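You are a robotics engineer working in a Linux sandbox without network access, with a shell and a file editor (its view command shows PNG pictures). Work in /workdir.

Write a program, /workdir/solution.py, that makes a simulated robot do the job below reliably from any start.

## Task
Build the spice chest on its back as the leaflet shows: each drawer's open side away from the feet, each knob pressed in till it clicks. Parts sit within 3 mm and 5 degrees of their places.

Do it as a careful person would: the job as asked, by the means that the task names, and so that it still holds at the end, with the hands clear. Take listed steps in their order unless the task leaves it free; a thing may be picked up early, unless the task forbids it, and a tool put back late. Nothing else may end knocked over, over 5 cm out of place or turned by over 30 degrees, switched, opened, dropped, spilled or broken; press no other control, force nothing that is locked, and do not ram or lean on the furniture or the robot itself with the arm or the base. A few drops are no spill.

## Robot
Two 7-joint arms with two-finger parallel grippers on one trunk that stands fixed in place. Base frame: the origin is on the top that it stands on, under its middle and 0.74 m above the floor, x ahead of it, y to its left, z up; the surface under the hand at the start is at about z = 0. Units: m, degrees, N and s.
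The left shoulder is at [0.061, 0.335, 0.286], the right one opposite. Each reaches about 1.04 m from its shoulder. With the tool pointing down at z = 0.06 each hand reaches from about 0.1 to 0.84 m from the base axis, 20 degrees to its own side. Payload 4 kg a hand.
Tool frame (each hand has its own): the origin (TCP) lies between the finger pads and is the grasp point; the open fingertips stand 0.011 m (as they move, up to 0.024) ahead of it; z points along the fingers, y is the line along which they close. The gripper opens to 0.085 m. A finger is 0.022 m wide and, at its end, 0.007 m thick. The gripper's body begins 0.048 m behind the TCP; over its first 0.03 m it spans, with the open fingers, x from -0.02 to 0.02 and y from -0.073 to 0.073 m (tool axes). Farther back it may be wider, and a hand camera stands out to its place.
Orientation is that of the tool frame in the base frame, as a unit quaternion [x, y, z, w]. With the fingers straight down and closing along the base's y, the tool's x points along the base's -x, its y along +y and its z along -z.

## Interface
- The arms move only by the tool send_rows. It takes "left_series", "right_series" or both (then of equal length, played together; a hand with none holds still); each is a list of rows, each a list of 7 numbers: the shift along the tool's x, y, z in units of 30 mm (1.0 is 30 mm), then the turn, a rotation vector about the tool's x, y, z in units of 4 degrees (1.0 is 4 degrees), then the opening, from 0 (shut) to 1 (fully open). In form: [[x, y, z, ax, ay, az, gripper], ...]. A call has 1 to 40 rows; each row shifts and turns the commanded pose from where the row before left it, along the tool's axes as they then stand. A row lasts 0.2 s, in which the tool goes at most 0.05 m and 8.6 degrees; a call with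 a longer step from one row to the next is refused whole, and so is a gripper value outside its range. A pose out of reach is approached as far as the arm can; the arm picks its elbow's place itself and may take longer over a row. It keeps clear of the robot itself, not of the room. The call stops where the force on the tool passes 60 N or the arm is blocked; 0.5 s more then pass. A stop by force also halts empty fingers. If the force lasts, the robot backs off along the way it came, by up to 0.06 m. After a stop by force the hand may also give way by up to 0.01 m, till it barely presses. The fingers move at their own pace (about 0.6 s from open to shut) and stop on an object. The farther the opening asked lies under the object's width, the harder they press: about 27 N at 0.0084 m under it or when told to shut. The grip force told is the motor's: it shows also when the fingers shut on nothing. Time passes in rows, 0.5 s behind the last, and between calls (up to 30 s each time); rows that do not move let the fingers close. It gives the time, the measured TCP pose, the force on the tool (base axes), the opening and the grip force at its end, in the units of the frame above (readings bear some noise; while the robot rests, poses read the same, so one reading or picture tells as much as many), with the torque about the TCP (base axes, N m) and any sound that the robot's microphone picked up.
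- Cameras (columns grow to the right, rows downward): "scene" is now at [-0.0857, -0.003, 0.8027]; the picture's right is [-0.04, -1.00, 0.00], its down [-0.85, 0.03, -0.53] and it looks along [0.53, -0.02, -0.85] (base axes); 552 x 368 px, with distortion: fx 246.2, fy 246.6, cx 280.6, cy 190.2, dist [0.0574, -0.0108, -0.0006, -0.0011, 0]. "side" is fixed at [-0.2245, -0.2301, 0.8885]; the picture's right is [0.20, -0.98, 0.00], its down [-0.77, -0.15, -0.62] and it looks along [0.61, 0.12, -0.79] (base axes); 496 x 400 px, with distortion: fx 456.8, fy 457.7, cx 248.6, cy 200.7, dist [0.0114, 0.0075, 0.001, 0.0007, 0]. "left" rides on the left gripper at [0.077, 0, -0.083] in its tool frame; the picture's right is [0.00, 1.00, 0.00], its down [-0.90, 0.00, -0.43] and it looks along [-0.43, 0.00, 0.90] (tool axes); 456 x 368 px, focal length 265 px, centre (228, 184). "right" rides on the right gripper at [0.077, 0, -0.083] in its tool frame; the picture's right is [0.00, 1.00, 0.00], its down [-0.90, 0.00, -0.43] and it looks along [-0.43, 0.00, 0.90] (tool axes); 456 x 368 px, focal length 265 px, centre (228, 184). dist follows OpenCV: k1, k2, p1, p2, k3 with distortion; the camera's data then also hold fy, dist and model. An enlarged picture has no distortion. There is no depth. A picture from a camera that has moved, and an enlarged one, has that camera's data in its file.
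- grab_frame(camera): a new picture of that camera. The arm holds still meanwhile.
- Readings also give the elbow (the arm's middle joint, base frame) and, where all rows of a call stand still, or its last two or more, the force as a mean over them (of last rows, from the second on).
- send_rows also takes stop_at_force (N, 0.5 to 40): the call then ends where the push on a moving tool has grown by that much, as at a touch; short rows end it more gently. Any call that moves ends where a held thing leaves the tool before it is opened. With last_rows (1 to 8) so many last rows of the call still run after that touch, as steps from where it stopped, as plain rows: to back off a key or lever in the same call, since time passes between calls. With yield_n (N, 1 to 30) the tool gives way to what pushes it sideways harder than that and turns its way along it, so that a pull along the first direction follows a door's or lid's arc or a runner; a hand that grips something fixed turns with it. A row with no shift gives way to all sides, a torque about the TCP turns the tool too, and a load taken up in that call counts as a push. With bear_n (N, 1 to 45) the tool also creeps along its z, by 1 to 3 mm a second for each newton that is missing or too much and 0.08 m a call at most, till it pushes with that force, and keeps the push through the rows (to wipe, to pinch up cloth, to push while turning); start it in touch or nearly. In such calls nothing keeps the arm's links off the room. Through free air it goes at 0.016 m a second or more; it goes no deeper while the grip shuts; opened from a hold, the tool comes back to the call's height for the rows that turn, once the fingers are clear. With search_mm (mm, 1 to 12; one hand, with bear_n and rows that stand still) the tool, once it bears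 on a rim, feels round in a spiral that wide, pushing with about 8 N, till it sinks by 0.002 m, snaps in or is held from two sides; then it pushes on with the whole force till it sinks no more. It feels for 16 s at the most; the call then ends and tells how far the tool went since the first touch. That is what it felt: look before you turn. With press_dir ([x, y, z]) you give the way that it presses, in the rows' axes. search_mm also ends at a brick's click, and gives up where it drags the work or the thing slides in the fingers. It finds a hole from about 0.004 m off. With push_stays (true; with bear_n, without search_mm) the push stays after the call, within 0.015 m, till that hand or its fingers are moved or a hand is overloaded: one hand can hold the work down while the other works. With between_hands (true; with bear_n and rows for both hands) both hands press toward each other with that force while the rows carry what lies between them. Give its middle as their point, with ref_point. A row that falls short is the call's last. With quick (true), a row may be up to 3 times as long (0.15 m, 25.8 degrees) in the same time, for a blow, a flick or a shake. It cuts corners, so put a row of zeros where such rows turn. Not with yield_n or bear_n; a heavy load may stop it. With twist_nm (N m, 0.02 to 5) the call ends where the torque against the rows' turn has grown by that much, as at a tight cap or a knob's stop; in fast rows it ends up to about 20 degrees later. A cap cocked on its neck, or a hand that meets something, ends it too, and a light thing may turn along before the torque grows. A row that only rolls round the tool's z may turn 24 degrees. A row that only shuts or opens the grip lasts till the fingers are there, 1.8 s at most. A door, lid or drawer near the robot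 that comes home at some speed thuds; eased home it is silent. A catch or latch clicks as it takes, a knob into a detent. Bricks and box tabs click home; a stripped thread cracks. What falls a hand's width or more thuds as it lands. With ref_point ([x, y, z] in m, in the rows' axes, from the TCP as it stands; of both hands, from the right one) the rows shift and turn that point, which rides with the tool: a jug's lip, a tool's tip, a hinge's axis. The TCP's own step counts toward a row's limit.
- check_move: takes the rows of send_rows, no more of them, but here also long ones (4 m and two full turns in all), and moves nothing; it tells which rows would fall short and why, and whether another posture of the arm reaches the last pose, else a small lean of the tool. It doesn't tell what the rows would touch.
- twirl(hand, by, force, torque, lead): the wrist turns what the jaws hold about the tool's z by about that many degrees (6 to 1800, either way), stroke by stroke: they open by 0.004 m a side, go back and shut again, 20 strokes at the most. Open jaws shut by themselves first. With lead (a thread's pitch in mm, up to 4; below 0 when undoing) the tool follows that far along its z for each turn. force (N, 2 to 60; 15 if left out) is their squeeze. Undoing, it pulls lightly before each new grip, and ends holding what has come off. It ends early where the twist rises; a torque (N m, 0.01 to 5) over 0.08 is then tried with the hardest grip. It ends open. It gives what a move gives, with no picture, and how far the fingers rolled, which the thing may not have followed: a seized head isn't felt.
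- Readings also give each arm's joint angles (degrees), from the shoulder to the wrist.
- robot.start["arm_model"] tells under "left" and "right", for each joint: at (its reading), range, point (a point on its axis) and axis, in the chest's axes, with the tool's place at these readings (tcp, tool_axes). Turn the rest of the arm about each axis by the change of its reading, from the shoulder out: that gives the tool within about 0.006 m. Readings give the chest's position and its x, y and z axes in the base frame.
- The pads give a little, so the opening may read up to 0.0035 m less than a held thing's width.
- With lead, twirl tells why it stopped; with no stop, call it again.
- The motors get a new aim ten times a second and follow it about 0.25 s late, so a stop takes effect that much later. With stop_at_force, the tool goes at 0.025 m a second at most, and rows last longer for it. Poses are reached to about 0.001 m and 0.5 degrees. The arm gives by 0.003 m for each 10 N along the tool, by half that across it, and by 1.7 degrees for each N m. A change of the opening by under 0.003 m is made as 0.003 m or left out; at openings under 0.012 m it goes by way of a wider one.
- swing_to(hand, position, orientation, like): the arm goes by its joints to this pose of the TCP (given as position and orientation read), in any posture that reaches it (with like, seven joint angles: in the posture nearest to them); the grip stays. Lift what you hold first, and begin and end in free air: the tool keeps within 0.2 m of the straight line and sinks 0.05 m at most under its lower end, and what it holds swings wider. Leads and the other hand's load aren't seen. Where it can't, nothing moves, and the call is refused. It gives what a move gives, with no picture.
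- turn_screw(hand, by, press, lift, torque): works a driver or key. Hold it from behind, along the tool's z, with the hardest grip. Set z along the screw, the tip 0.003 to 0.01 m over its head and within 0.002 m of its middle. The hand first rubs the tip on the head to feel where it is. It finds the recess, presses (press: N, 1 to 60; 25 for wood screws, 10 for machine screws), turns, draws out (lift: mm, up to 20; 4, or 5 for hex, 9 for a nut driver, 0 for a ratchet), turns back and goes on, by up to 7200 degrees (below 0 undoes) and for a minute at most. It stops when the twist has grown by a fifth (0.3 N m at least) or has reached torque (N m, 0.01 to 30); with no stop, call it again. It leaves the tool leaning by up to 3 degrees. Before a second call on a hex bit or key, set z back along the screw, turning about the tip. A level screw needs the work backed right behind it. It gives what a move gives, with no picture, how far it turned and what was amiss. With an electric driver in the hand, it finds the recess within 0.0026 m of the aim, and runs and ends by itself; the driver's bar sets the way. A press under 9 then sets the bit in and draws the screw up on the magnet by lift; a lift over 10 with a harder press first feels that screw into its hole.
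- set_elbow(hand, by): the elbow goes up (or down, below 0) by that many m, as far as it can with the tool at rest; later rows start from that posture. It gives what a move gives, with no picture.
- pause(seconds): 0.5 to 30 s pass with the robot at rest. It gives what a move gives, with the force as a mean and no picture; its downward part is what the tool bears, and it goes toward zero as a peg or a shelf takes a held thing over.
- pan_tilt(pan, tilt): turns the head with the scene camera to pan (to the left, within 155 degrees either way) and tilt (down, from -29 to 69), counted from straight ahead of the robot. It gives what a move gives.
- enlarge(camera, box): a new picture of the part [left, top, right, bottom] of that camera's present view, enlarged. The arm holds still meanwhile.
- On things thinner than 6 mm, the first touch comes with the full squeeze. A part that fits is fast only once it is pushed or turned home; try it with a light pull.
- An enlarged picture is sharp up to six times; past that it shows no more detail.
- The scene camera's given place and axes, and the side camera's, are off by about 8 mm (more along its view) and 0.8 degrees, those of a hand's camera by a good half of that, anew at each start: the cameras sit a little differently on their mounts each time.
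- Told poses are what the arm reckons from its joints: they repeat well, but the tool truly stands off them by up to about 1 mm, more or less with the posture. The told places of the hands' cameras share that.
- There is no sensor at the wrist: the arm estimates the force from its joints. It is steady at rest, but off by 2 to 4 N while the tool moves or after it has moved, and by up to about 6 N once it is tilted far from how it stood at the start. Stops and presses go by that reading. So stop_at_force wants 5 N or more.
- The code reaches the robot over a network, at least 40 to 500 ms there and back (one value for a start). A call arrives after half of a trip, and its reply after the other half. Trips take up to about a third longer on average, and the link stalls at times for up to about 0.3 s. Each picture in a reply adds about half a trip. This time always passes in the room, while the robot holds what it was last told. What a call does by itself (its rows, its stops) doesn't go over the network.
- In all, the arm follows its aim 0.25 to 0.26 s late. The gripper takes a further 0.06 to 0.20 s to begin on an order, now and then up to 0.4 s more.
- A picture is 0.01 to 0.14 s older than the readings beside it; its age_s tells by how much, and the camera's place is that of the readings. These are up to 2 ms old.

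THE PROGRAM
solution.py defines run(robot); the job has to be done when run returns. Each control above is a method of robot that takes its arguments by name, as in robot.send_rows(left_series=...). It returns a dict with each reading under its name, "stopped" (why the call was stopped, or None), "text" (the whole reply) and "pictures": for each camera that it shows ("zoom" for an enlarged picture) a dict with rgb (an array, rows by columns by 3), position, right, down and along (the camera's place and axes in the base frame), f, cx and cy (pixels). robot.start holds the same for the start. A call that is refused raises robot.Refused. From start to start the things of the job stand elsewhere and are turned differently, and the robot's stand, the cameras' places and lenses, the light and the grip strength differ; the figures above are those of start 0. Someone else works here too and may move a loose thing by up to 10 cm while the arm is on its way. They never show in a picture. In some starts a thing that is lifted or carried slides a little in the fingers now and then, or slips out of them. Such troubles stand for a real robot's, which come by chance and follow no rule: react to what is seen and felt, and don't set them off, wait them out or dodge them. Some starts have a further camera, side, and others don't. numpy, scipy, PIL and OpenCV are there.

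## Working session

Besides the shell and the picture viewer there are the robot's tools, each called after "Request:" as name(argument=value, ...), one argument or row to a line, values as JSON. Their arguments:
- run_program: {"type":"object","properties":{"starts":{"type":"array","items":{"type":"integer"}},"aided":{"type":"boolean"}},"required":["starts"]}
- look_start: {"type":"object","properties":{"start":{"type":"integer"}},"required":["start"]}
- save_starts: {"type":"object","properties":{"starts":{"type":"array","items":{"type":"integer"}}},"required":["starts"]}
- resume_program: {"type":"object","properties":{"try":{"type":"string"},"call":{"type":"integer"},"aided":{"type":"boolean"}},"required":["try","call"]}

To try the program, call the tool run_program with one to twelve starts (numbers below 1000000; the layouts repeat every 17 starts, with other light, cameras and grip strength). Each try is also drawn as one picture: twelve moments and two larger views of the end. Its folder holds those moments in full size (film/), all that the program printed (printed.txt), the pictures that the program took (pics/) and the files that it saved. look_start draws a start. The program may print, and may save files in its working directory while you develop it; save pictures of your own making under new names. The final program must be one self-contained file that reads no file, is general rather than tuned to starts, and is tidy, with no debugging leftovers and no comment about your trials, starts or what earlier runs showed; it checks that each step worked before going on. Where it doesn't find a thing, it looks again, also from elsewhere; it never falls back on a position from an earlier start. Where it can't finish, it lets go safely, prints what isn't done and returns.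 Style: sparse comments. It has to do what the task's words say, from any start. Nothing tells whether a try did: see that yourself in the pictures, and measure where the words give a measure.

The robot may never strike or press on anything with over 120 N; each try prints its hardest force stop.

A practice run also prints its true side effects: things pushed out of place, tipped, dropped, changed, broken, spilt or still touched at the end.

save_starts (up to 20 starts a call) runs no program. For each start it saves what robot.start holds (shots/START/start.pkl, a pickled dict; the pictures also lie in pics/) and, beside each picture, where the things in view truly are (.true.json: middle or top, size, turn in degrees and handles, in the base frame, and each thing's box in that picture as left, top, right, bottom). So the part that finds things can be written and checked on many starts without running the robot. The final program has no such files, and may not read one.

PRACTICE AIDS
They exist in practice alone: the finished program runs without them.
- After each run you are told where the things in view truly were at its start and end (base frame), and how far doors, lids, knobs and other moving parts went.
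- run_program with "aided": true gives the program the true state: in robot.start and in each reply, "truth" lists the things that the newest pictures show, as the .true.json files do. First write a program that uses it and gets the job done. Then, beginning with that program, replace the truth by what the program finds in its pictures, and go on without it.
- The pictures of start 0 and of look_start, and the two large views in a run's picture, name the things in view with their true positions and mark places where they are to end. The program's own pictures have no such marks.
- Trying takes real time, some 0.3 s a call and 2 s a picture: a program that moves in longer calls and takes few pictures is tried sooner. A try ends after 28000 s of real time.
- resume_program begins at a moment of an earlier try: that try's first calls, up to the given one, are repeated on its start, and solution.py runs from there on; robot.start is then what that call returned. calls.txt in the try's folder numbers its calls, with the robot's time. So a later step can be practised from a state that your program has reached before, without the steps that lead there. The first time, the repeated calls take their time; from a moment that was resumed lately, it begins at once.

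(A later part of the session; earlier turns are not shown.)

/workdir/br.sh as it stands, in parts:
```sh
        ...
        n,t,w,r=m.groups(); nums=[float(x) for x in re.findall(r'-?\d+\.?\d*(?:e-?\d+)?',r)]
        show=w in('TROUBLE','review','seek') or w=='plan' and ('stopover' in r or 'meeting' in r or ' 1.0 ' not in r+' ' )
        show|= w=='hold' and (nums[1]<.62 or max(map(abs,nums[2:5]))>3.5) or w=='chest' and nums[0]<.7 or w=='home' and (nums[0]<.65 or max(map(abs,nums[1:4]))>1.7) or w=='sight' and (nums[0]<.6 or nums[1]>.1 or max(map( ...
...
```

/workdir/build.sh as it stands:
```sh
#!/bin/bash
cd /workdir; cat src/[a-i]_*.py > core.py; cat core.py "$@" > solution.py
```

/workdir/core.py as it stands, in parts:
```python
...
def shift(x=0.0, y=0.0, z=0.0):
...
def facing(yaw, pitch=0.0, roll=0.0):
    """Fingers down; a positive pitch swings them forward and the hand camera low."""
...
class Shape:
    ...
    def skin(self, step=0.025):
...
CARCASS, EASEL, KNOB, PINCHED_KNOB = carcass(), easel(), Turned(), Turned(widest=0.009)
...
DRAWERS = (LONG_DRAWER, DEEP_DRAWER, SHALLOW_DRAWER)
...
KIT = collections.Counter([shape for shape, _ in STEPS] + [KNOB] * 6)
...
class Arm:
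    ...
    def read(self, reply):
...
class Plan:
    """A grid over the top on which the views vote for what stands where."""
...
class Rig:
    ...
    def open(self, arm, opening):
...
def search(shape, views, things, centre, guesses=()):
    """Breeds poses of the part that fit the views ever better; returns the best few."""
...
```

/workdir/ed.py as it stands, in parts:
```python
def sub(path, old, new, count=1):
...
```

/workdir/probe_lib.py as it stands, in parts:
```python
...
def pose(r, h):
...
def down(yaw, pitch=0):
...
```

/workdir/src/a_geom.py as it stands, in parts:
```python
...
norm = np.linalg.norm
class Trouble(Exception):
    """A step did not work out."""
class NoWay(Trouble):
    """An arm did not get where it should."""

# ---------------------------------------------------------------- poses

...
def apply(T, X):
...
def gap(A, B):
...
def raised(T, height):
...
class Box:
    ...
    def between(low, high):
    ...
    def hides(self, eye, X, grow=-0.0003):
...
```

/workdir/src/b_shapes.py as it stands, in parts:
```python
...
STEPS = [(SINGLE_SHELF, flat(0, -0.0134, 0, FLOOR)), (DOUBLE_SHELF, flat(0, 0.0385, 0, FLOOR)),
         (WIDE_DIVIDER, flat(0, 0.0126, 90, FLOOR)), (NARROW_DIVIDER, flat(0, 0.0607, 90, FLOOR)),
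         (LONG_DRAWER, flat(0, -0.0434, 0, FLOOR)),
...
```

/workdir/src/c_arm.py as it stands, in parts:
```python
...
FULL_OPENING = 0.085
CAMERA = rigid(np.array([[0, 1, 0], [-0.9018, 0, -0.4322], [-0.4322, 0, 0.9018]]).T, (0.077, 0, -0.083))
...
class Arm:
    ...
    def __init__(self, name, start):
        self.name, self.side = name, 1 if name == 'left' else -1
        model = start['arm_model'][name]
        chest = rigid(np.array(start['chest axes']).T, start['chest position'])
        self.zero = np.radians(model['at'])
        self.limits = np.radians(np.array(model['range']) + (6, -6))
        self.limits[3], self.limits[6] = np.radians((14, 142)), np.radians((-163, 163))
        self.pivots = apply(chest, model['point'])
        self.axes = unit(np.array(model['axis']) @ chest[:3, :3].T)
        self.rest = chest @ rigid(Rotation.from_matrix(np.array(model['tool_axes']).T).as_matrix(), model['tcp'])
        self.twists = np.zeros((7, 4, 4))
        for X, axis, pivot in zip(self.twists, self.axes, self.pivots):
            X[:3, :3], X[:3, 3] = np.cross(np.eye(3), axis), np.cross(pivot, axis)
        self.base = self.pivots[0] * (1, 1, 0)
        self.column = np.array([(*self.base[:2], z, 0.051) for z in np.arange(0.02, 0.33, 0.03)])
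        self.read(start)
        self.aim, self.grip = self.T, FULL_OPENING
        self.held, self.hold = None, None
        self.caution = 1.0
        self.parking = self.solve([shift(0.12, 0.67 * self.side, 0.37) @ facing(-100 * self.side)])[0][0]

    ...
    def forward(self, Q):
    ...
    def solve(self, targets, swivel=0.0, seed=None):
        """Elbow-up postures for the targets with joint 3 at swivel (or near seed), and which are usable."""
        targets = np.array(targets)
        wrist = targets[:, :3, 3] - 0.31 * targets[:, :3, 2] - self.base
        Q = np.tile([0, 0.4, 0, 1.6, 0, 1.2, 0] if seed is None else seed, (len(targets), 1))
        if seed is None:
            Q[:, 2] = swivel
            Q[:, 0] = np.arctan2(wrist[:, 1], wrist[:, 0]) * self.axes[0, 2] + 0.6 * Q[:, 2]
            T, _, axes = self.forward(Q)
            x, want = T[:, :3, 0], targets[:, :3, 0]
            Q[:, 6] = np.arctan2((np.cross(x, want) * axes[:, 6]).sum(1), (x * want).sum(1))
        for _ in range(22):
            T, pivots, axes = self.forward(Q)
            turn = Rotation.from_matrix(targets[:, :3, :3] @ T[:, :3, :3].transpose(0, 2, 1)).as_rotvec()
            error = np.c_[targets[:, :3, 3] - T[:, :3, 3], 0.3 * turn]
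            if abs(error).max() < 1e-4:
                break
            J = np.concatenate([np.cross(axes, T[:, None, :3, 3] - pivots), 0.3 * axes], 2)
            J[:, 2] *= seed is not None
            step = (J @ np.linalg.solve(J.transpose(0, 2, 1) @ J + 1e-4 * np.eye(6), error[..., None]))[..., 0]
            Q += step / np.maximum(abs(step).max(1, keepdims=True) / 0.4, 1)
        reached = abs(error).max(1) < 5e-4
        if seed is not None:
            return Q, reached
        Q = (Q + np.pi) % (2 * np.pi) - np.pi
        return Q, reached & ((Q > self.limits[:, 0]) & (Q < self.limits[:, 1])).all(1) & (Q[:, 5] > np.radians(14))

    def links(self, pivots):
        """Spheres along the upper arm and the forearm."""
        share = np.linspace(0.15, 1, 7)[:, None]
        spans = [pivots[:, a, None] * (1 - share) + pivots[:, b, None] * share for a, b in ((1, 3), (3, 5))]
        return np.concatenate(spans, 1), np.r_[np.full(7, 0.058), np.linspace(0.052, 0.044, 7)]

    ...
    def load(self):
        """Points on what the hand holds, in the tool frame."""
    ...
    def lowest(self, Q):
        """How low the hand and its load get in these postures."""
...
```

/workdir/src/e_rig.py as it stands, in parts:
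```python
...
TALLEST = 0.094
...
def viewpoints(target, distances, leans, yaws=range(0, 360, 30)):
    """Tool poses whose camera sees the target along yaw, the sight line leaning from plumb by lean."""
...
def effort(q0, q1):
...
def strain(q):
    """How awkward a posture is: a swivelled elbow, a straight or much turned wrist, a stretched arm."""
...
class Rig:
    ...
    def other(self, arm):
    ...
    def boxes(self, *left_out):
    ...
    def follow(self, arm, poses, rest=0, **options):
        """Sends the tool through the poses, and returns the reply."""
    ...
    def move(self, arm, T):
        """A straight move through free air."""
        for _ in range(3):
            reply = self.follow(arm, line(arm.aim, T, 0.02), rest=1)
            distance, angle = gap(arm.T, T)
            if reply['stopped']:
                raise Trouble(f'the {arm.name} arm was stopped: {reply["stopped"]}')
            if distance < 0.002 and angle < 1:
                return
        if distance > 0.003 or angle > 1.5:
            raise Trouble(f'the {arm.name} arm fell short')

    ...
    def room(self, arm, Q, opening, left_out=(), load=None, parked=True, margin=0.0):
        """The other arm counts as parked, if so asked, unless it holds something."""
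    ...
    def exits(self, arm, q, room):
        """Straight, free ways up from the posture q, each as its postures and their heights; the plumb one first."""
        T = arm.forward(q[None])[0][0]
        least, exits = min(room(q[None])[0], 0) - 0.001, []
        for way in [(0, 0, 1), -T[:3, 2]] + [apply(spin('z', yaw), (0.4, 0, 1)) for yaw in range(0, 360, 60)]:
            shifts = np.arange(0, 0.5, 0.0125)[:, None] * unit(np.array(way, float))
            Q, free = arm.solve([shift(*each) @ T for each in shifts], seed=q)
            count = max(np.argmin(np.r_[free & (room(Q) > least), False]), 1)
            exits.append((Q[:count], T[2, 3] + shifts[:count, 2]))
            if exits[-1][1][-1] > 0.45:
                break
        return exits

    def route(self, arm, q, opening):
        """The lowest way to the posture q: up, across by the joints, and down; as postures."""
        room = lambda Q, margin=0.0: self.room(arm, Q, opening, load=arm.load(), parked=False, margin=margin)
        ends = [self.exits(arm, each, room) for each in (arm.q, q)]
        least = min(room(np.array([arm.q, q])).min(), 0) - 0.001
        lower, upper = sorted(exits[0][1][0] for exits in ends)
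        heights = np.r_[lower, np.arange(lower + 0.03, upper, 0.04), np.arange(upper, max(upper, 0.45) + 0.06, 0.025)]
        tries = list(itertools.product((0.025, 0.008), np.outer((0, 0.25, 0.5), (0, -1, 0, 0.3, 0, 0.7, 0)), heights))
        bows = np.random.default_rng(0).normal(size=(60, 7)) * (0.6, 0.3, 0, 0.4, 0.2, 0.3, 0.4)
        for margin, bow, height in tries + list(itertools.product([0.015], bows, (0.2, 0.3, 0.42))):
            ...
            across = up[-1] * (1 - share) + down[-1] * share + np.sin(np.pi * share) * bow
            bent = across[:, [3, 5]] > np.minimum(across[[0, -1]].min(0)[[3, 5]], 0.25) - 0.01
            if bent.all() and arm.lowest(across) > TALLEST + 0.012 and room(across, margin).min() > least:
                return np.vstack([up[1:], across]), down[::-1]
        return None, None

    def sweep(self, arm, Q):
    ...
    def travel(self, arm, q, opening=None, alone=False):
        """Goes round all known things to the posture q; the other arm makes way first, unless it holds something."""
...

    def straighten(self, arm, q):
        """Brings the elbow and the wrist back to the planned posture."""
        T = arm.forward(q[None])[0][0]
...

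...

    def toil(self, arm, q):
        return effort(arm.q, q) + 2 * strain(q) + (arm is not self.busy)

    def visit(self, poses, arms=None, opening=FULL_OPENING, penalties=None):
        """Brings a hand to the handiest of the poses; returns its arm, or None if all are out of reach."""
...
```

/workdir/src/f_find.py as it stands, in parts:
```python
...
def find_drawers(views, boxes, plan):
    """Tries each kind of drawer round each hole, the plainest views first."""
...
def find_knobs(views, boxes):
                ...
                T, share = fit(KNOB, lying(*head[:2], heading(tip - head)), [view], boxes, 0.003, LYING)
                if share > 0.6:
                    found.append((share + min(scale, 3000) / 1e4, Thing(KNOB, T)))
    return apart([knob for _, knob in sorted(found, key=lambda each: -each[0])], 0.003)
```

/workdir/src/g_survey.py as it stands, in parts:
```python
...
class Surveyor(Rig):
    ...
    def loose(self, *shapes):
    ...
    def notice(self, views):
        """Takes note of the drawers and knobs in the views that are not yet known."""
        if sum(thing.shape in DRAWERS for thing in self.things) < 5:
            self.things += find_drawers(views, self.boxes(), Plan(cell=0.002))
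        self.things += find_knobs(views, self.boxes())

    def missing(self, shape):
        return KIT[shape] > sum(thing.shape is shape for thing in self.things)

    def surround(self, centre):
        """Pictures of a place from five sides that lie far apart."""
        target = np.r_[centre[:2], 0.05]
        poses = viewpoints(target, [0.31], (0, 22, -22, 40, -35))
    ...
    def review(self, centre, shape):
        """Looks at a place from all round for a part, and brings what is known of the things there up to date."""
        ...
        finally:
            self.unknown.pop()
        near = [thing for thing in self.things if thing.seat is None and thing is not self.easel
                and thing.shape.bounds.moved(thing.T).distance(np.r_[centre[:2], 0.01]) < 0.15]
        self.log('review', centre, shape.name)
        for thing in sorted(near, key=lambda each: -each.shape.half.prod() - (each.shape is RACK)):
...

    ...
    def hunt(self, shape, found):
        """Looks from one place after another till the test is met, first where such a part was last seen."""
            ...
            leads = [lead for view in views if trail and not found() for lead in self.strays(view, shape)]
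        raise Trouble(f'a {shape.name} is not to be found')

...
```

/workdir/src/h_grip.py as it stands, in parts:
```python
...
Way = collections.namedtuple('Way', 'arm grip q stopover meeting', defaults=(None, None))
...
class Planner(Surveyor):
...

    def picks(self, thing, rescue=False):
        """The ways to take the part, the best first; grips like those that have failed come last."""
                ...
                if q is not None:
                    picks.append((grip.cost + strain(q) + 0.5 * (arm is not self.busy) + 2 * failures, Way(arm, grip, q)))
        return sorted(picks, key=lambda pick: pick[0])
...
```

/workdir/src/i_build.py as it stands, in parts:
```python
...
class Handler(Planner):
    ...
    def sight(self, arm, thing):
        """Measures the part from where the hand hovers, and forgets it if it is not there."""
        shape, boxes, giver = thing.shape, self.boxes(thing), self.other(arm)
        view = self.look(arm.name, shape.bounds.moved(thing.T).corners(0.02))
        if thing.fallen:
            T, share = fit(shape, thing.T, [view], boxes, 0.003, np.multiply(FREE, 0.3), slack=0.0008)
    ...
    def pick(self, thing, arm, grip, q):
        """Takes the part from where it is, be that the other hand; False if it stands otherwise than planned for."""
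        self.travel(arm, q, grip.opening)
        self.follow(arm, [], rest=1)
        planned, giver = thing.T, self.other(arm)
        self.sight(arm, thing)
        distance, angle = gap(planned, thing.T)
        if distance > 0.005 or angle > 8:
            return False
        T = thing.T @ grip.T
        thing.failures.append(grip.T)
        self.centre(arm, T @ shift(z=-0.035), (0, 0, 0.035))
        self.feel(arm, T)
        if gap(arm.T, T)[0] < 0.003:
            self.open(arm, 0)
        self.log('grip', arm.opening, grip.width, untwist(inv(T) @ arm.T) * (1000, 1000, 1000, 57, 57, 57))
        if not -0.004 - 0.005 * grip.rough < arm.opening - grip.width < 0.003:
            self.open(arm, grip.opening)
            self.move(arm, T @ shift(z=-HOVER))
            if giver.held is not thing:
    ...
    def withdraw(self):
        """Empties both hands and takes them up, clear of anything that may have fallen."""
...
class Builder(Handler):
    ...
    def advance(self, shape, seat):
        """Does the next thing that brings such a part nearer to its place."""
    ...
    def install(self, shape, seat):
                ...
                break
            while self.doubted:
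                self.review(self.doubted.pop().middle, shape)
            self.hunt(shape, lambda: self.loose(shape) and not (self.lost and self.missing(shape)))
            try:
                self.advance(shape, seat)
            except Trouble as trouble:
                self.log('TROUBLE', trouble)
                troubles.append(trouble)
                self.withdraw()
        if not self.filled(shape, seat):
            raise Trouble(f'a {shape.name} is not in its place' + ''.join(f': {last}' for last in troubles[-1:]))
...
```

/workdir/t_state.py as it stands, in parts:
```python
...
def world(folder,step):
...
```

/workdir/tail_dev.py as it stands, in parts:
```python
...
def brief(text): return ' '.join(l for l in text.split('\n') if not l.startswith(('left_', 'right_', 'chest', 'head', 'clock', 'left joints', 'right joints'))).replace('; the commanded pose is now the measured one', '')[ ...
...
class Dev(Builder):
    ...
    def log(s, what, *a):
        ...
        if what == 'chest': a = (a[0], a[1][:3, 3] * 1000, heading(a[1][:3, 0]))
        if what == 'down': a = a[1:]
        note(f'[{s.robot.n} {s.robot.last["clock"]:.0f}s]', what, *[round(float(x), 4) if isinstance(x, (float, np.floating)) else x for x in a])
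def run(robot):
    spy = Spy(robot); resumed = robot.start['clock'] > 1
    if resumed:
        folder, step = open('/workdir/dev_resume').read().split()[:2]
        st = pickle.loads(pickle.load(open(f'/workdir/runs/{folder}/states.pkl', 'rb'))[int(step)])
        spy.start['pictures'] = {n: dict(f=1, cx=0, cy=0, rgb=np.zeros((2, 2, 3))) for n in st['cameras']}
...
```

```bash
cd /workdir; cat ed.py; cut -c1-220 runs/023_start2/log.txt
```

```text
def sub(path, old, new, count=1):
    path='/workdir/src/'+path if '/' not in path else path
    s=open(path).read(); assert old in s, (path, old[:70]); open(path,'w').write(s.replace(old,new,count))

def between(path,a,b,new):
    p='/workdir/src/'+path; s=open(p).read(); i=s.index(a); j=s.index(b,i) if b else len(s); open(p,'w').write(s[:i]+new+s[j:])
[605 1510s] step 13
[605 1510s] plan knob right 0.0 1.0  
[605 1510s] route <<run_path>.Arm object at 0x7f44f70d2cf0> True [-1.4   0.08  0.    1.58  0.    1.49  0.  ]
[606 1519s] swept <<run_path>.Arm object at 0x7f44f70d2cf0> (np.float64(0.0024083324215122526), np.float64(0.2574426698331214)) [-1.4   0.08  0.    1.58  0.    1.49  0.  ] clock: 1518.6
left_position: [0.1184, 0.6694, 0.3683]
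left_orientation: [0.766, 0.643, -0.001, 0.002]
left_force: [2.5, 0.5, 0.1]
left_torque: [-0.01, 0.24, -0.06]
left_opening: 0.0
left_finger_force: 17.6
left_joint angles: [-41.3, 4.4, 43.3, 91.7, -3.1, 85.3, 4.7]
left_elbow: [0.0831, 0.3589, 0.7051]
right_position: [0.1204, -0.6701, 0.3696]
right_orientation: [0.767, -0.642, 0.0, 0.003]
right_force: [0.4, -3.4, -1.3]
right_torque: [0.66, -0.07, 0.0]
right_opening: 0.0
right_finger_force: 17.5
right_joint angles: [-72.7, 4.0, 8.0, 90.8, -0.4, 85.0, 0.8]
right_elbow: [0.0639, -0.3611, 0.705]
left joints allow a turn about the tool's z of: [170.0, -180.0]
chest position: [-0.0002, -0.0001, 0.2857]
chest axes: [[1.0, 0.0, 0.0], [0.0, 1.0, 0.0], [0.0, 0.0, 1.0]]
head pan, tilt: [22.6, 56.0]
[607 1522s] route <<run_path>.Arm object at 0x7f44f711d810> True [ 1.22  1.16  0.    1.03 -1.11  0.75  1.75]
[610 1542s] swept <<run_path>.Arm object at 0x7f44f711d810> (np.float64(0.0007970603697655581), np.float64(0.21572844704903524)) [ 1.28  0.92  0.14  0.87 -0.95  1.03  1.36] clock: 1541.6
left_position: [0.1195, 0.6701, 0.37]
left_orientation: [0.766, 0.643, 0.0, 0.003]
left_force: [0.9, -0.3, -0.1]
left_torque: [0.19, 0.04, 0.02]
left_opening: 0.0
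left_finger_force: 17.8
left_joint angles: [-71.3, 4.3, 10.0, 90.5, -0.9, 85.5, 1.3]
left_elbow: [0.065, 0.363, 0.7048]
right_position: [0.1433, 0.4599, 0.2667]
right_orientation: [0.416, 0.813, 0.187, -0.363]
right_force: [0.4, -2.5, -0.6]
right_torque: [0.42, 0.01, -0.04]
right_opening: 0.034
right_finger_force: 0.0
right_joint angles: [53.8, 60.5, -50.6, 48.9, 6.7, 48.6, 51.6]
right_elbow: [0.2809, -0.0409, 0.4971]
right joints allow a turn about the tool's z of: [240.0, -80.0]
chest position: [-0.0002, -0.0001, 0.2857]
chest axes: [[1.0, 0.0, 0.0], [0.0, 1.0, 0.0], [0.0, 0.0, 1.0]]
head pan, tilt: [22.6, 56.0]
[612 1548s] swept <<run_path>.Arm object at 0x7f44f711d810> (np.float64(0.0007534259601307303), np.float64(0.487924560592904)) [ 1.22  1.16  0.    1.03 -1.11  0.75  1.75] clock: 1548.3
left_position: [0.1197, 0.67, 0.3699]
left_orientation: [0.766, 0.643, -0.001, 0.002]
left_force: [0.9, -0.4, -0.2]
left_torque: [0.19, 0.04, 0.02]
left_opening: 0.0
left_finger_force: 17.5
left_joint angles: [-71.3, 4.3, 10.0, 90.5, -0.9, 85.5, 1.3]
left_elbow: [0.065, 0.363, 0.7048]
right_position: [0.1425, 0.4608, 0.0659]
right_orientation: [0.413, 0.813, 0.187, -0.364]
right_force: [1.7, -3.3, -1.2]
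right_torque: [0.53, 0.2, -0.01]
right_opening: 0.034
right_finger_force: 0.1
right_joint angles: [68.1, 66.7, -4.6, 58.8, -59.4, 41.4, 99.3]
right_elbow: [0.2091, 0.0259, 0.4529]
right joints allow a turn about the tool's z of: [250.0, -50.0]
chest position: [-0.0002, -0.0001, 0.2857]
chest axes: [[1.0, 0.0, 0.0], [0.0, 1.0, 0.0], [0.0, 0.0, 1.0]]
head pan, tilt: [22.6, 56.0]
[614 1549s] sight 1.0 0.0 [-0.16  1.86 -0.51  0.05  0.2  -0.06]
[618 1555s] near 3 [ 0.14  0.27 -0.74] [-0.17  0.13  0.16]
[620 1560s] grip 0.0192 0.02 [-0.25 -0.61 -0.08  0.23  0.11 -0.11]
[621 1561s] route <<run_path>.Arm object at 0x7f44f711d810> True [ 1.18  0.98  0.    0.75 -0.37  1.78 -0.8 ]
[623 1572s] swept <<run_path>.Arm object at 0x7f44f711d810> (np.float64(0.0778925526479635), np.float64(50.287380669180266)) [ 1.2   0.69 -0.03  0.43 -0.5   2.33 -1.13] clock: 1571.5
left_position: [0.1197, 0.67, 0.3699]
left_orientation: [0.766, 0.643, -0.001, 0.002]
left_force: [0.8, -0.3, -0.2]
left_torque: [0.19, 0.03, 0.04]
left_opening: 0.0
left_finger_force: 18.0
left_joint angles: [-71.3, 4.3, 10.0, 90.5, -0.9, 85.5, 1.3]
left_elbow: [0.065, 0.363, 0.7048]
right_position: [0.0942, 0.1108, 0.5565]
right_orientation: [0.812, 0.524, -0.185, -0.18]
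right_force: [-0.8, -3.3, -0.9]
right_torque: [0.55, -0.18, -0.15]
right_opening: 0.0192
right_finger_force: 21.9
right_joint angles: [47.5, 31.5, -57.0, 33.5, -2.4, 117.5, -33.4]
right_elbow: [0.211, -0.177, 0.6471]
right hand out of reach, approached as far as the arm can: row 1 (row 1: joint 6 at its end (1 is at the shoulder); short by 0.007 m and 4.0 degrees)
right joints allow a turn about the tool's z of: [140.0, -210.0]
chest position: [-0.0002, -0.0001, 0.2857]
chest axes: [[1.0, 0.0, 0.0], [0.0, 1.0, 0.0], [0.0, 0.0, 1.0]]
head pan, tilt: [22.6, 56.0]
[623 1572s] route <<run_path>.Arm object at 0x7f44f711d810> True [ 1.18  0.98  0.    0.75 -0.37  1.78 -0.8 ]
[624 1576s] swept <<run_path>.Arm object at 0x7f44f711d810> (np.float64(0.0013142371566624905), np.float64(0.4961370371555338)) [ 1.18  0.98  0.    0.75 -0.37  1.78 -0.8 ] clock: 1576.3
left_position: [0.1197, 0.67, 0.3699]
left_orientation: [0.766, 0.643, -0.001, 0.002]
left_force: [0.9, -0.2, -0.3]
left_torque: [0.16, 0.05, 0.05]
left_opening: 0.0
left_finger_force: 18.1
left_joint angles: [-71.2, 4.3, 10.0, 90.5, -0.9, 85.5, 1.3]
left_elbow: [0.065, 0.363, 0.7048]
right_position: [0.1692, 0.2195, 0.2036]
right_orientation: [0.949, 0.185, -0.251, 0.048]
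right_force: [-0.7, -2.4, -1.8]
right_torque: [0.49, -0.09, -0.02]
right_opening: 0.0192
right_finger_force: 22.1
right_joint angles: [56.5, 59.5, -36.3, 43.2, 5.5, 99.5, -59.1]
right_elbow: [0.2651, -0.0329, 0.503]
right joints allow a turn about the tool's z of: [130.0, -250.0]
chest position: [-0.0002, -0.0001, 0.2857]
chest axes: [[1.0, 0.0, 0.0], [0.0, 1.0, 0.0], [0.0, 0.0, 1.0]]
head pan, tilt: [22.6, 56.0]
[627 1580s] hold 1 1.0 [ 0.    0.2   2.02 -0.28 -0.2  -0.  ] 1.0
[628 1580s] hole 1.0 [0.99 0.58 1.23]
[628 1580s] mouth [155.92 215.27  86.  ]
[631 1584s] hold 1 0.9895 [-0.3  -0.43  0.41 -0.04 -0.14  0.  ] 0.9895
[631 1584s] hole 1.0 [ 0.4  -0.    0.25]
[631 1584s] mouth [155.99 215.24  86.07]
[632 1586s] near 0 [-0.26  0.14 -0.14] [ 0.02  0.   -0.03]
[633 1586s] above turned walnut knob [0.51 0.05 3.  ] -14.0 0
  call 634 send_rows stopped in row 10 (right hand): the force on the tool changed by as much as was asked; the commanded pose now lies on the row's line, as far along as the tool got
[634 1590s] down -2.4634 [ 0.7 -1.4 -0.1]
[635 1592s] down -6.9634 [ 1.4 -2.9 -0.5]
[637 1595s] route <<run_path>.Arm object at 0x7f44f711d810> True [ 1.39  0.71  0.    1.33  0.    1.1  -0.87]
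[638 1597s] swept <<run_path>.Arm object at 0x7f44f711d810> (np.float64(0.0008156698529813986), np.float64(0.3716784622394918)) [ 1.39  0.68  0.    1.3  -0.    1.16 -0.87] clock: 1597.2
left_position: [0.1196, 0.67, 0.3698]
left_orientation: [0.766, 0.643, -0.001, 0.002]
left_force: [0.8, -0.2, -0.2]
left_torque: [0.16, 0.03, 0.02]
left_opening: 0.0
left_finger_force: 18.0
left_joint angles: [-71.2, 4.3, 10.1, 90.5, -0.9, 85.5, 1.3]
left_elbow: [0.065, 0.363, 0.7048]
right_position: [0.1558, 0.2147, 0.1787]
right_orientation: [0.965, 0.261, 0.001, 0.002]
right_force: [0.1, -1.7, -0.6]
right_torque: [0.56, -0.09, 0.06]
right_opening: 0.0
right_finger_force: 18.0
right_joint angles: [82.5, 39.0, 4.8, 74.3, -3.2, 67.0, -47.3]
right_elbow: [0.1, -0.068, 0.612]
right joints allow a turn about the tool's z of: [150.0, -70.0]
chest position: [-0.0002, -0.0001, 0.2857]
chest axes: [[1.0, 0.0, 0.0], [0.0, 1.0, 0.0], [0.0, 0.0, 1.0]]
head pan, tilt: [22.6, 56.0]
[639 1598s] swept <<run_path>.Arm object at 0x7f44f711d810> (np.float64(0.00036929529472151575), np.float64(0.27283650163159795)) [ 1.39  0.71  0.    1.33  0.    1.1  -0.87] clock: 1598.4
left_position: [0.1197, 0.67, 0.3699]
left_orientation: [0.766, 0.643, -0.001, 0.002]
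left_force: [0.9, -0.2, -0.2]
left_torque: [0.16, 0.04, 0.02]
left_opening: 0.0
left_finger_force: 18.2
left_joint angles: [-71.2, 4.3, 10.1, 90.5, -0.9, 85.5, 1.3]
left_elbow: [0.065, 0.363, 0.7048]
right_position: [0.1563, 0.2152, 0.1531]
right_orientation: [0.966, 0.258, -0.002, 0.001]
right_force: [-0.4, -2.5, 0.0]
right_torque: [0.56, -0.31, 0.1]
right_opening: 0.0
right_finger_force: 17.9
right_joint angles: [82.3, 40.6, 4.6, 76.3, -3.5, 63.4, -47.4]
right_elbow: [0.1019, -0.0591, 0.6049]
right joints allow a turn about the tool's z of: [150.0, -70.0]
chest position: [-0.0002, -0.0001, 0.2857]
chest axes: [[1.0, 0.0, 0.0], [0.0, 1.0, 0.0], [0.0, 0.0, 1.0]]
head pan, tilt: [22.6, 56.0]
[640 1600s] near 0 [-0.07 -0.23  0.31] [ 0.06 -0.22 -0.  ]
  call 641 send_rows heard: snap
[641 1605s] thumb [ 0.07  1.26 -0.61] [ 0.6 -7.7 17.2] snap
[644 1608s] done turned walnut knob [ 0.14 -0.06 -9.3 ] -15.0 0
[644 1608s] route <<run_path>.Arm object at 0x7f44f711d810> True [-1.4   0.08  0.    1.58  0.    1.49  0.  ]
[646 1622s] swept <<run_path>.Arm object at 0x7f44f711d810> (np.float64(0.0016796561814402357), np.float64(0.3247855050440668)) [-1.4   0.08  0.    1.58  0.    1.49  0.  ] clock: 1622.5
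left_position: [0.1197, 0.67, 0.3699]
left_orientation: [0.766, 0.643, -0.001, 0.002]
left_force: [0.7, -0.2, -0.4]
left_torque: [0.17, 0.02, 0.01]
left_opening: 0.0
left_finger_force: 18.1
left_joint angles: [-71.2, 4.3, 10.1, 90.5, -0.9, 85.5, 1.3]
left_elbow: [0.065, 0.363, 0.7048]
right_position: [0.1197, -0.6693, 0.3685]
right_orientation: [0.766, -0.643, 0.002, -0.002]
right_force: [2.2, -3.3, -1.0]
right_torque: [0.69, 0.1, 0.14]
right_opening: 0.0
right_finger_force: 17.4
right_joint angles: [-31.2, 4.6, 54.6, 92.1, -4.1, 85.1, 6.0]
right_elbow: [0.0889, -0.357, 0.7051]
right joints allow a turn about the tool's z of: [240.0, -170.0]
chest position: [-0.0002, -0.0001, 0.2857]
chest axes: [[1.0, -0.0001, 0.0], [0.0001, 1.0, 0.0], [0.0, 0.0, 1.0]]
head pan, tilt: [22.6, 56.0]
calibration [array([ 0.97,  2.33, -4.12, -0.33, -0.13, -0.18]), array([ 0.31,  1.76,  1.26, -0.3 ,  0.08, -0.24]), array([-0.95,  1.25, 10.49,  0.78, -0.7 , -0.09])]
```

```bash
cd /workdir; python3 - <<'E'
from ed import *
sub('/workdir/tail_dev.py',"""        if what == 'down': a = a[1:]""","""        if what == 'down': a = a[1:]
        if what == 'route':
            if a[1]: return
            a = (a[0].name, 'NONE', np.degrees(a[0].q).round(), np.degrees(a[2]).round(), a[0].T[:3, 3], s.room(a[0], a[0].q[None], a[0].opening, load=a[0].load(), parked=False))
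        if what == 'swept':
            if a[1][0] < 0.005: return
            a = (a[0].name, np.round(a[1], 3), np.degrees(a[0].q).round(), np.degrees(a[2]).round(), brief(a[3]))""")
sub('/workdir/br.sh',"show=w in('TROUBLE','review','seek')","show=w in('TROUBLE','review','seek','route','swept')")
sub('c_arm.py',"""    def links(self, pivots):""","""    def allows(self, Q, *ends):
        \"\"\"For each posture, whether the shoulder, elbow and wrist are bent within their range or that of the ends.\"\"\"
        low, high = np.min([self.limits[:, 0], *ends], axis=0), np.max([self.limits[:, 1], *ends], axis=0)
        return ((Q > low - 0.01) & (Q < high + 0.01))[:, 1::2].all(1)

    def links(self, pivots):""")
sub('c_arm.py',"""        self.limits[3], self.limits[6] = np.radians((14, 142)), np.radians((-163, 163))""","""        self.limits[[3, 5, 6]] = np.radians([(14, 142), (14, 114), (-163, 163)])""")
sub('c_arm.py',""".all(1) & (Q[:, 5] > np.radians(14))""",""".all(1)""")
sub('e_rig.py',"""np.r_[free & (room(Q) > least), False]""","""np.r_[free & arm.allows(Q, q) & (room(Q) > least), False]""")
sub('e_rig.py',"""            bent = across[:, [3, 5]] > np.minimum(across[[0, -1]].min(0)[[3, 5]], 0.25) - 0.01
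            if bent.all() and arm.lowest(across) > TALLEST + 0.012 and room(across, margin).min() > least:
                return np.vstack([up[1:], across]), down[::-1]""","""            if arm.allows(across, arm.q).all() and arm.lowest(across) > TALLEST + 0.012:
                if room(across, margin).min() > least:
                    return np.vstack([up[1:], across]), down[::-1]""")
E
./build.sh tail_dev.py
cat > t_escape.py <<'E'
from t_state import *
m,s=world(sys.argv[1],9); rng=np.random.default_rng(int(sys.argv[2])); print(np.degrees(s.arms[0].limits).round().tolist())
bad=0;n=0;t0=time.time()
while n<int(sys.argv[3]):
    arm=s.arms[rng.integers(2)]
    T=shift(rng.uniform(0.0,.5),rng.uniform(-.6,.6),rng.uniform(.06,.45))@facing(rng.uniform(0,360),rng.uniform(-50,50))
    Q,ok=arm.solve([T],np.radians(rng.uniform(-60,60)))
    if not ok[0]: continue
    r=s.room(arm,Q,0.02)[0]
    if not -0.005<r<0.03: continue
    n+=1; arm.q,arm.T,arm.opening=Q[0],T,0.02; t1=time.time()
    ac,dn=s.route(arm,arm.parking,0.02)
    if ac is None: bad+=1; print('fail',arm.name,T[:3,3],T[:3,2],np.degrees(Q[0]).round(),round(r,3),round(time.time()-t1,1))
    arm.q=arm.parking
print(bad,n,time.time()-t0)
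E
OPENBLAS_NUM_THREADS=1 python3 t_escape.py 021_start2 0 200
```

```text
[[-169.0, 169.0], [-120.0, 120.0], [-169.0, 169.0], [14.0, 142.0], [-169.0, 169.0], [14.0, 114.0], [-163.0, 163.0]]
fail left [ 0.02 -0.18  0.22] [ 0.65 -0.21 -0.73] [151.  47.  59.  89.   5.  58. -88.] 0.011 5.6
fail right [0.02 0.15 0.16] [ 0.65 -0.33 -0.69] [ 133.   63.   52.   62.   -5.   95. -118.] 0.004 5.0
2 200 51.762099742889404
```

```bash
cd /workdir; python3 - <<'E'
from ed import *
sub('i_build.py','''        self.travel(arm, q, grip.opening)
        self.follow(arm, [], rest=1)
        planned, giver = thing.T, self.other(arm)
        self.sight(arm, thing)
        distance, angle = gap(planned, thing.T)
        if distance > 0.005 or angle > 8:
            return False
        T = thing.T @ grip.T
        thing.failures.append(grip.T)
''','''        planned, giver = thing.T, self.other(arm)
        poses = [T for T in viewpoints(thing.middle, [0.22], (0, 20, -15)) if not self.hidden(thing, T)]
        watcher = self.hidden(thing, arm.forward(q[None])[0][0]) and (self.visit(poses, [arm]) or self.visit(poses))
        thing.failures.append(grip.T)
        if not watcher:
            self.travel(arm, q, grip.opening)
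        self.sight(watcher or arm, thing)
        distance, angle = gap(planned, thing.T)
        if distance > 0.005 or angle > 8:
            thing.failures.pop()
            return False
        if watcher:
            self.travel(arm, q, grip.opening)
        T = thing.T @ grip.T
''')
sub('i_build.py','''        shape, boxes, giver = thing.shape, self.boxes(thing), self.other(arm)
        view =''','''        shape, boxes, giver = thing.shape, self.boxes(thing), self.other(arm)
        self.follow(arm, [], rest=1)
        view =''')
sub('h_grip.py','''    def picks(self, thing, rescue=False):''','''    def hidden(self, thing, tool):
        """Whether other things hide the top of the part from the camera of a hand at this pose."""
        X, eye = apply(thing.T, thing.shape.skin()), apply(tool, CAMERA[:3, 3])
        X = X[X[:, 2] > X[:, 2].max() - 0.02]
        return np.any([box.hides(eye, X) for box in self.boxes(thing)], axis=0).mean() > 0.25

    def picks(self, thing, rescue=False):''')
sub('h_grip.py','''                    picks.append((grip.cost + strain(q) + 0.5 * (arm is not self.busy) + 2 * failures, Way(arm, grip, q)))''',
'''                    cost = grip.cost + strain(q) + self.crossing(arm, q) + 0.5 * (arm is not self.busy) + 2 * failures
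                    picks.append((cost, Way(arm, grip, q)))''')
sub('e_rig.py','''    def toil(self, arm, q):
        return effort(arm.q, q) + 2 * strain(q) + (arm is not self.busy)''','''    def crossing(self, arm, q):
        """A cost for reaching close past the other arm's column."""
        hand = arm.forward(q[None])[0][0, :2, 3]
        return 80 * max(0.2 - norm(np.linspace(arm.base[:2], hand, 20) - self.other(arm).base[:2], axis=1).min(), 0)

    def toil(self, arm, q):
        return effort(arm.q, q) + 2 * strain(q) + self.crossing(arm, q) / 2 + (arm is not self.busy)''')
between('e_rig.py','''        for _ in range(3):
            across, down = self.route''','''    def straighten''','''        origin, opening = arm.q, arm.opening if opening is None else opening
        for _ in range(3):
            across, down = self.route(arm, q, opening)
            self.log('route', arm, across is not None, q)
            if across is None:
                self.back_out(arm)
            elif self.sweep(arm, across) < 0.01:
                if abs(arm.q - down[0]).max() > np.radians(18):
                    self.straighten(arm, down[0])
                if len(down) == 1 or self.sweep(arm, down) < 0.005:
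                    arm.origin = origin
                    return
        raise NoWay(f'the {arm.name} arm finds no way')

    def back_out(self, arm):
        """Takes an arm that is hemmed in up, or back toward where it came from."""
        if arm.T[2, 3] < 0.2:
            return self.move(arm, raised(arm.T, 0.06))
        across, _ = self.route(arm, arm.origin, arm.opening)
        if across is not None:
            self.sweep(arm, across)

''')
sub('c_arm.py','''        self.aim, self.grip = self.T, FULL_OPENING''','''        self.aim, self.origin, self.grip = self.T, self.q, FULL_OPENING''')
sub('f_find.py','''                if share > 0.6:
                    found.append((share + min''','''                if share > 0.66:
                    found.append((share + min''')
sub('g_survey.py','''        if sum(thing.shape in DRAWERS for thing in self.things) < 5:
            self.things += find_drawers(views, self.boxes(), Plan(cell=0.002))
        self.things += find_knobs(views, self.boxes())

    def missing(self, shape):
        return KIT[shape] > sum(thing.shape is shape for thing in self.things)
''','''        if sum(thing.shape in DRAWERS for thing in self.things) < 5:
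            self.things += find_drawers(views, self.boxes(), Plan(cell=0.002))
        self.notice_knobs(views)

    def notice_knobs(self, views):
        self.things += find_knobs(views, self.boxes())[:self.missing(KNOB)]

    def missing(self, shape):
        return max(KIT[shape] - sum(thing.shape is shape for thing in self.things), 0)
''')
sub('g_survey.py','''        self.things += find_knobs(views, self.boxes())
        if shape is KNOB and''','''        self.notice_knobs(views)
        if shape is KNOB and''')
sub('g_survey.py','''        self.things += find_knobs(views, self.boxes())
        self.hunt''','''        self.notice_knobs(views)
        self.hunt''')
sub('g_survey.py','''            self.unknown.pop()
''','''            self.unknown.pop()
        if not views:
            return
''')
sub('i_build.py','''            while self.doubted:
                self.review(self.doubted.pop().middle, shape)
            self.hunt(shape, lambda: self.loose(shape) and not (self.lost and self.missing(shape)))
            try:
                self.advance(shape, seat)
            except Trouble as trouble:
                self.log('TROUBLE', trouble)
                troubles.append(trouble)
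                self.withdraw()
''','''            try:
                while self.doubted:
                    self.review(self.doubted.pop().middle, shape)
                self.hunt(shape, lambda: self.loose(shape) and not (self.lost and self.missing(shape)))
                self.advance(shape, seat)
            except Trouble as trouble:
                self.log('TROUBLE', trouble)
                troubles += [trouble] * (4 if isinstance(trouble, NotFound) else 1)
                self.withdraw()
''')
sub('a_geom.py','''# ---------------------------------------------------------------- poses''','''class NotFound(Trouble):
    """A part was looked for everywhere."""


# ---------------------------------------------------------------- poses''')
sub('g_survey.py','''raise Trouble(f'a {shape.name} is not to be found')''','''raise NotFound(f'a {shape.name} is not to be found')''')
E
./build.sh tail_dev.py; grep -h -A3 "above wide" runs/02[01]_*/log.txt | grep -v call | cut -c1-130 | head -60
```

```text
[152 328s] above wide divider [  0.56  -0.26 126.  ] 0.0 0
[153 331s] down [ 1.14  0.11 75.77] [ 2.3 -0.7  0.1]
[156 333s] chest 0.95 [444.23  36.19   0.19] 84.0334
--
[163 339s] above wide divider [ -0.43  -0.36 126.  ] 1.0 0
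[164 342s] down [ 0.66 -0.44 76.03] [1.3 0.4 1.6]
[167 344s] chest 0.9876 [444.48  35.97   0.2 ] 84.0131
--
[174 350s] above wide divider [  0.56  -0.26 126.  ] 1.0 0
[175 354s] down [ 0.42 -0.2  75.73] [1.8 0.7 0.9]
[178 355s] chest 0.954 [444.43  36.01   0.22] 84.029
--
[185 361s] above wide divider [ -1.53   0.53 126.  ] 1.0 0
[186 364s] down [ 0.6  -0.56 70.74] [ 1.4 -0.7  0.5]
[187 364s] chest 1.0 [444.32  35.96   0.03] 84.0453
[188 364s] chest 0.9678 [444.81  35.16   0.25] 83.9919
--
[259 618s] above wide divider [ -0.55   0.06 126.  ] -1.0 0
[260 622s] down [-0.19  0.29 71.54] [ 1.9  1.  -1.8]
[261 622s] chest 1.0 [274.62 229.4   -0.15] -81.369
[262 622s] chest 0.9678 [273.66 229.01   0.02] -81.2655
--
[169 434s] above wide divider [ -0.43   0.55 126.  ] 1.0 1
[170 438s] down [-0.33 -0.45 70.79] [ 0.9 -0.4  0.4]
[171 438s] chest 0.9955 [273.95 141.29   0.05] 178.4582
[172 438s] chest 0.9646 [275.27 140.25  -0.17] 178.388
--
[151 350s] above wide divider [  0.28  -1.09 126.  ] 0.0 0
[152 354s] down [-0.49  0.63 71.04] [ 1.3 -1.2  1.4]
[153 354s] chest 1.0 [314.79 -20.8    0.4 ] 9.2435
[154 354s] chest 0.9708 [316.57 -21.27  -0.18] 9.0862
--
[166 436s] above wide divider [  0.45  -0.52 126.  ] 0.0 0
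[167 441s] down -8.4743 [-0.1 -0.2 -0.7]
[168 441s] chest 1.0 [207.36 160.53  -0.38] 7.4626
[169 441s] chest 0.9566 [206.42 159.93  -0.4 ] 7.3291
--
[144 350s] above wide divider [ -0.4   0.  127. ] 0.0 1
[145 354s] down -8.3287 [-1.  -0.9 -0.2]
[146 354s] chest 0.9866 [296.69 230.26  -0.13] -89.91
[147 354s] chest 0.9737 [296.85 229.96   0.39] -89.8912
--
[139 327s] above wide divider [ -0.43  -0.36 126.  ] 0.0 0
[140 331s] down -8.9778 [-2.1  0.2 -2.4]
[141 331s] chest 1.0 [314.92 -32.51  -0.17] -95.8996
[142 331s] chest 0.9643 [314.55 -32.69   0.15] -95.8329
--
[154 332s] above wide divider [  0.6  -1.  126. ] 0.0 0
[155 335s] down -4.8557 [0.  1.5 1.2]
[156 337s] down -5.2557 [-1.1 -0.2  7.9]
--
[167 345s] above wide divider [ -0.4   0.  127. ] 0.0 0
[168 349s] down -4.2193 [-0.3  1.6  1.7]
--
[179 359s] above wide divider [  0.6  -1.  127. ] 0.0 0
[180 362s] down -4.4751 [0.1 0.5 1.2]
[181 364s] down -4.9751 [-1.1 -0.9  9.5]
--
[192 372s] above wide divider [ -1.4   0.  127. ] 0.0 0
[193 376s] down -8.5145 [-0.4 -0.1  0.5]
```

```bash
cd /workdir; python3 - <<'E'
import glob,re,collections
R=collections.defaultdict(list)
for f in sorted(glob.glob('runs/0[12]*/log.txt')):
    L=[l for l in open(f).read().split('\n') if not l.startswith('  call')]
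    for i,l in enumerate(L):
        m=re.search(r'above (.*?) \[(.*?)\] (\S+)',l)
        if not m: continue
        ds=[]
        for k in L[i+1:i+3]:
            d=re.search(r'down (-?[\d.]+) \[',k); e=re.search(r'down \[(.*?)\]',k)
            if d and len(re.findall(r'\[',k))==2: ds.append(float(d[1]))
            elif e and not ds: ds.append(float(e[1].split()[2])-80)
            else: break
        if ds: R[m[1]].append((tuple(round(float(x),1) for x in m[2].split()[:2]),round(ds[-1],1)))
for k,v in R.items():
    if 'knob' in k: continue
    print(k,len(v)); print('  ok ',sorted(p for p,d in v if d<-5.5)); print('  bad',sorted((p,d) for p,d in v if d>=-5.5))
E
grep -h "done .*shelf" runs/021_start8/log.txt runs/020_start0/log.txt runs/021_start7/log.txt runs/020_start3/log.txt | cut -c1-100
```

```text
single groove shelf 8
  ok  [(-0.2, -0.7), (-0.0, -0.6), (0.3, -0.7), (0.4, 0.4), (0.4, 0.4), (0.5, 0.4), (0.9, 0.1), (1.0, 0.4)]
  bad []
double groove shelf 8
  ok  [(-0.8, -0.7), (-0.4, 1.5), (-0.1, 0.7), (-0.0, -0.5), (-0.0, 0.3), (0.0, 0.5), (0.1, 1.0), (1.2, 0.8)]
  bad []
wide divider 14
  ok  [(-1.5, 0.5), (-1.4, 0.0), (-0.6, 0.1), (-0.4, -0.4), (-0.4, 0.0), (-0.4, 0.6), (0.3, -1.1), (0.5, -0.5)]
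  bad [((-0.4, -0.4), -4.0), ((-0.4, 0.0), -4.5), ((0.6, -1.0), -5.3), ((0.6, -1.0), -5.0), ((0.6, -0.3), -4.3), ((0.6, -0.3), -4.2)]
narrow divider 10
  ok  [(-0.7, 0.6), (-0.3, 0.0), (-0.3, 0.0), (-0.2, 0.6), (-0.1, -0.5), (0.0, 0.5), (0.4, -0.3), (0.7, -1.1), (0.7, 0.0)]
  bad [((1.0, 0.3), -3.3)]
long drawer box 4
  ok  [(0.0, -0.6), (0.5, 0.2), (0.7, -0.0), (1.0, -0.6)]
  bad []
deep drawer box 8
  ok  [(-0.4, 0.4), (0.4, -0.8), (0.4, -0.6), (0.4, 0.4), (0.5, 0.1), (0.6, -0.6), (0.6, -0.3), (1.8, 0.1)]
  bad []
shallow drawer box 8
  ok  [(-1.5, 0.2), (-0.4, -0.5), (-0.4, 0.5), (-0.2, 0.3), (0.4, 0.5), (0.4, 0.5), (0.4, 0.6), (0.5, 0.2)]
  bad []
[99 230s] done single groove shelf [-0.  -0.6 40. ] 0.0 0
[129 280s] done double groove shelf [-1.   0.5 40. ] 0.0 0
[94 208s] done single groove shelf [ 0.47 -0.63 40.  ] 0.0 0
[128 276s] done double groove shelf [ 1.   -0.19 40.  ] 0.0 0
[84 215s] done single groove shelf [ 0.36  0.37 40.  ] 0.0 0
[117 281s] done double groove shelf [ 0.1 -0.7 40. ] 0.0 0
[89 208s] done single groove shelf [ 0.93  0.09 40.  ] 0.0 0
[187 444s] done double groove shelf [ 0.17  0.96 40.  ] 0.0 180
```

```bash
cd /workdir; sed -i 's/flat(0, 0.0126, 90, FLOOR)), (NARROW_DIVIDER, flat(0, 0.0607, 90/flat(0, 0.012, 90, FLOOR)), (NARROW_DIVIDER, flat(0, 0.0604, 90/' src/b_shapes.py; grep -n "WIDE_DIVIDER, flat" src/b_shapes.py; rm -f dev_last; ./build.sh tail_dev.py; python3 -c "import solution"
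```

```text
173:         (WIDE_DIVIDER, flat(0, 0.012, 90, FLOOR)), (NARROW_DIVIDER, flat(0, 0.0604, 90, FLOOR)),
```

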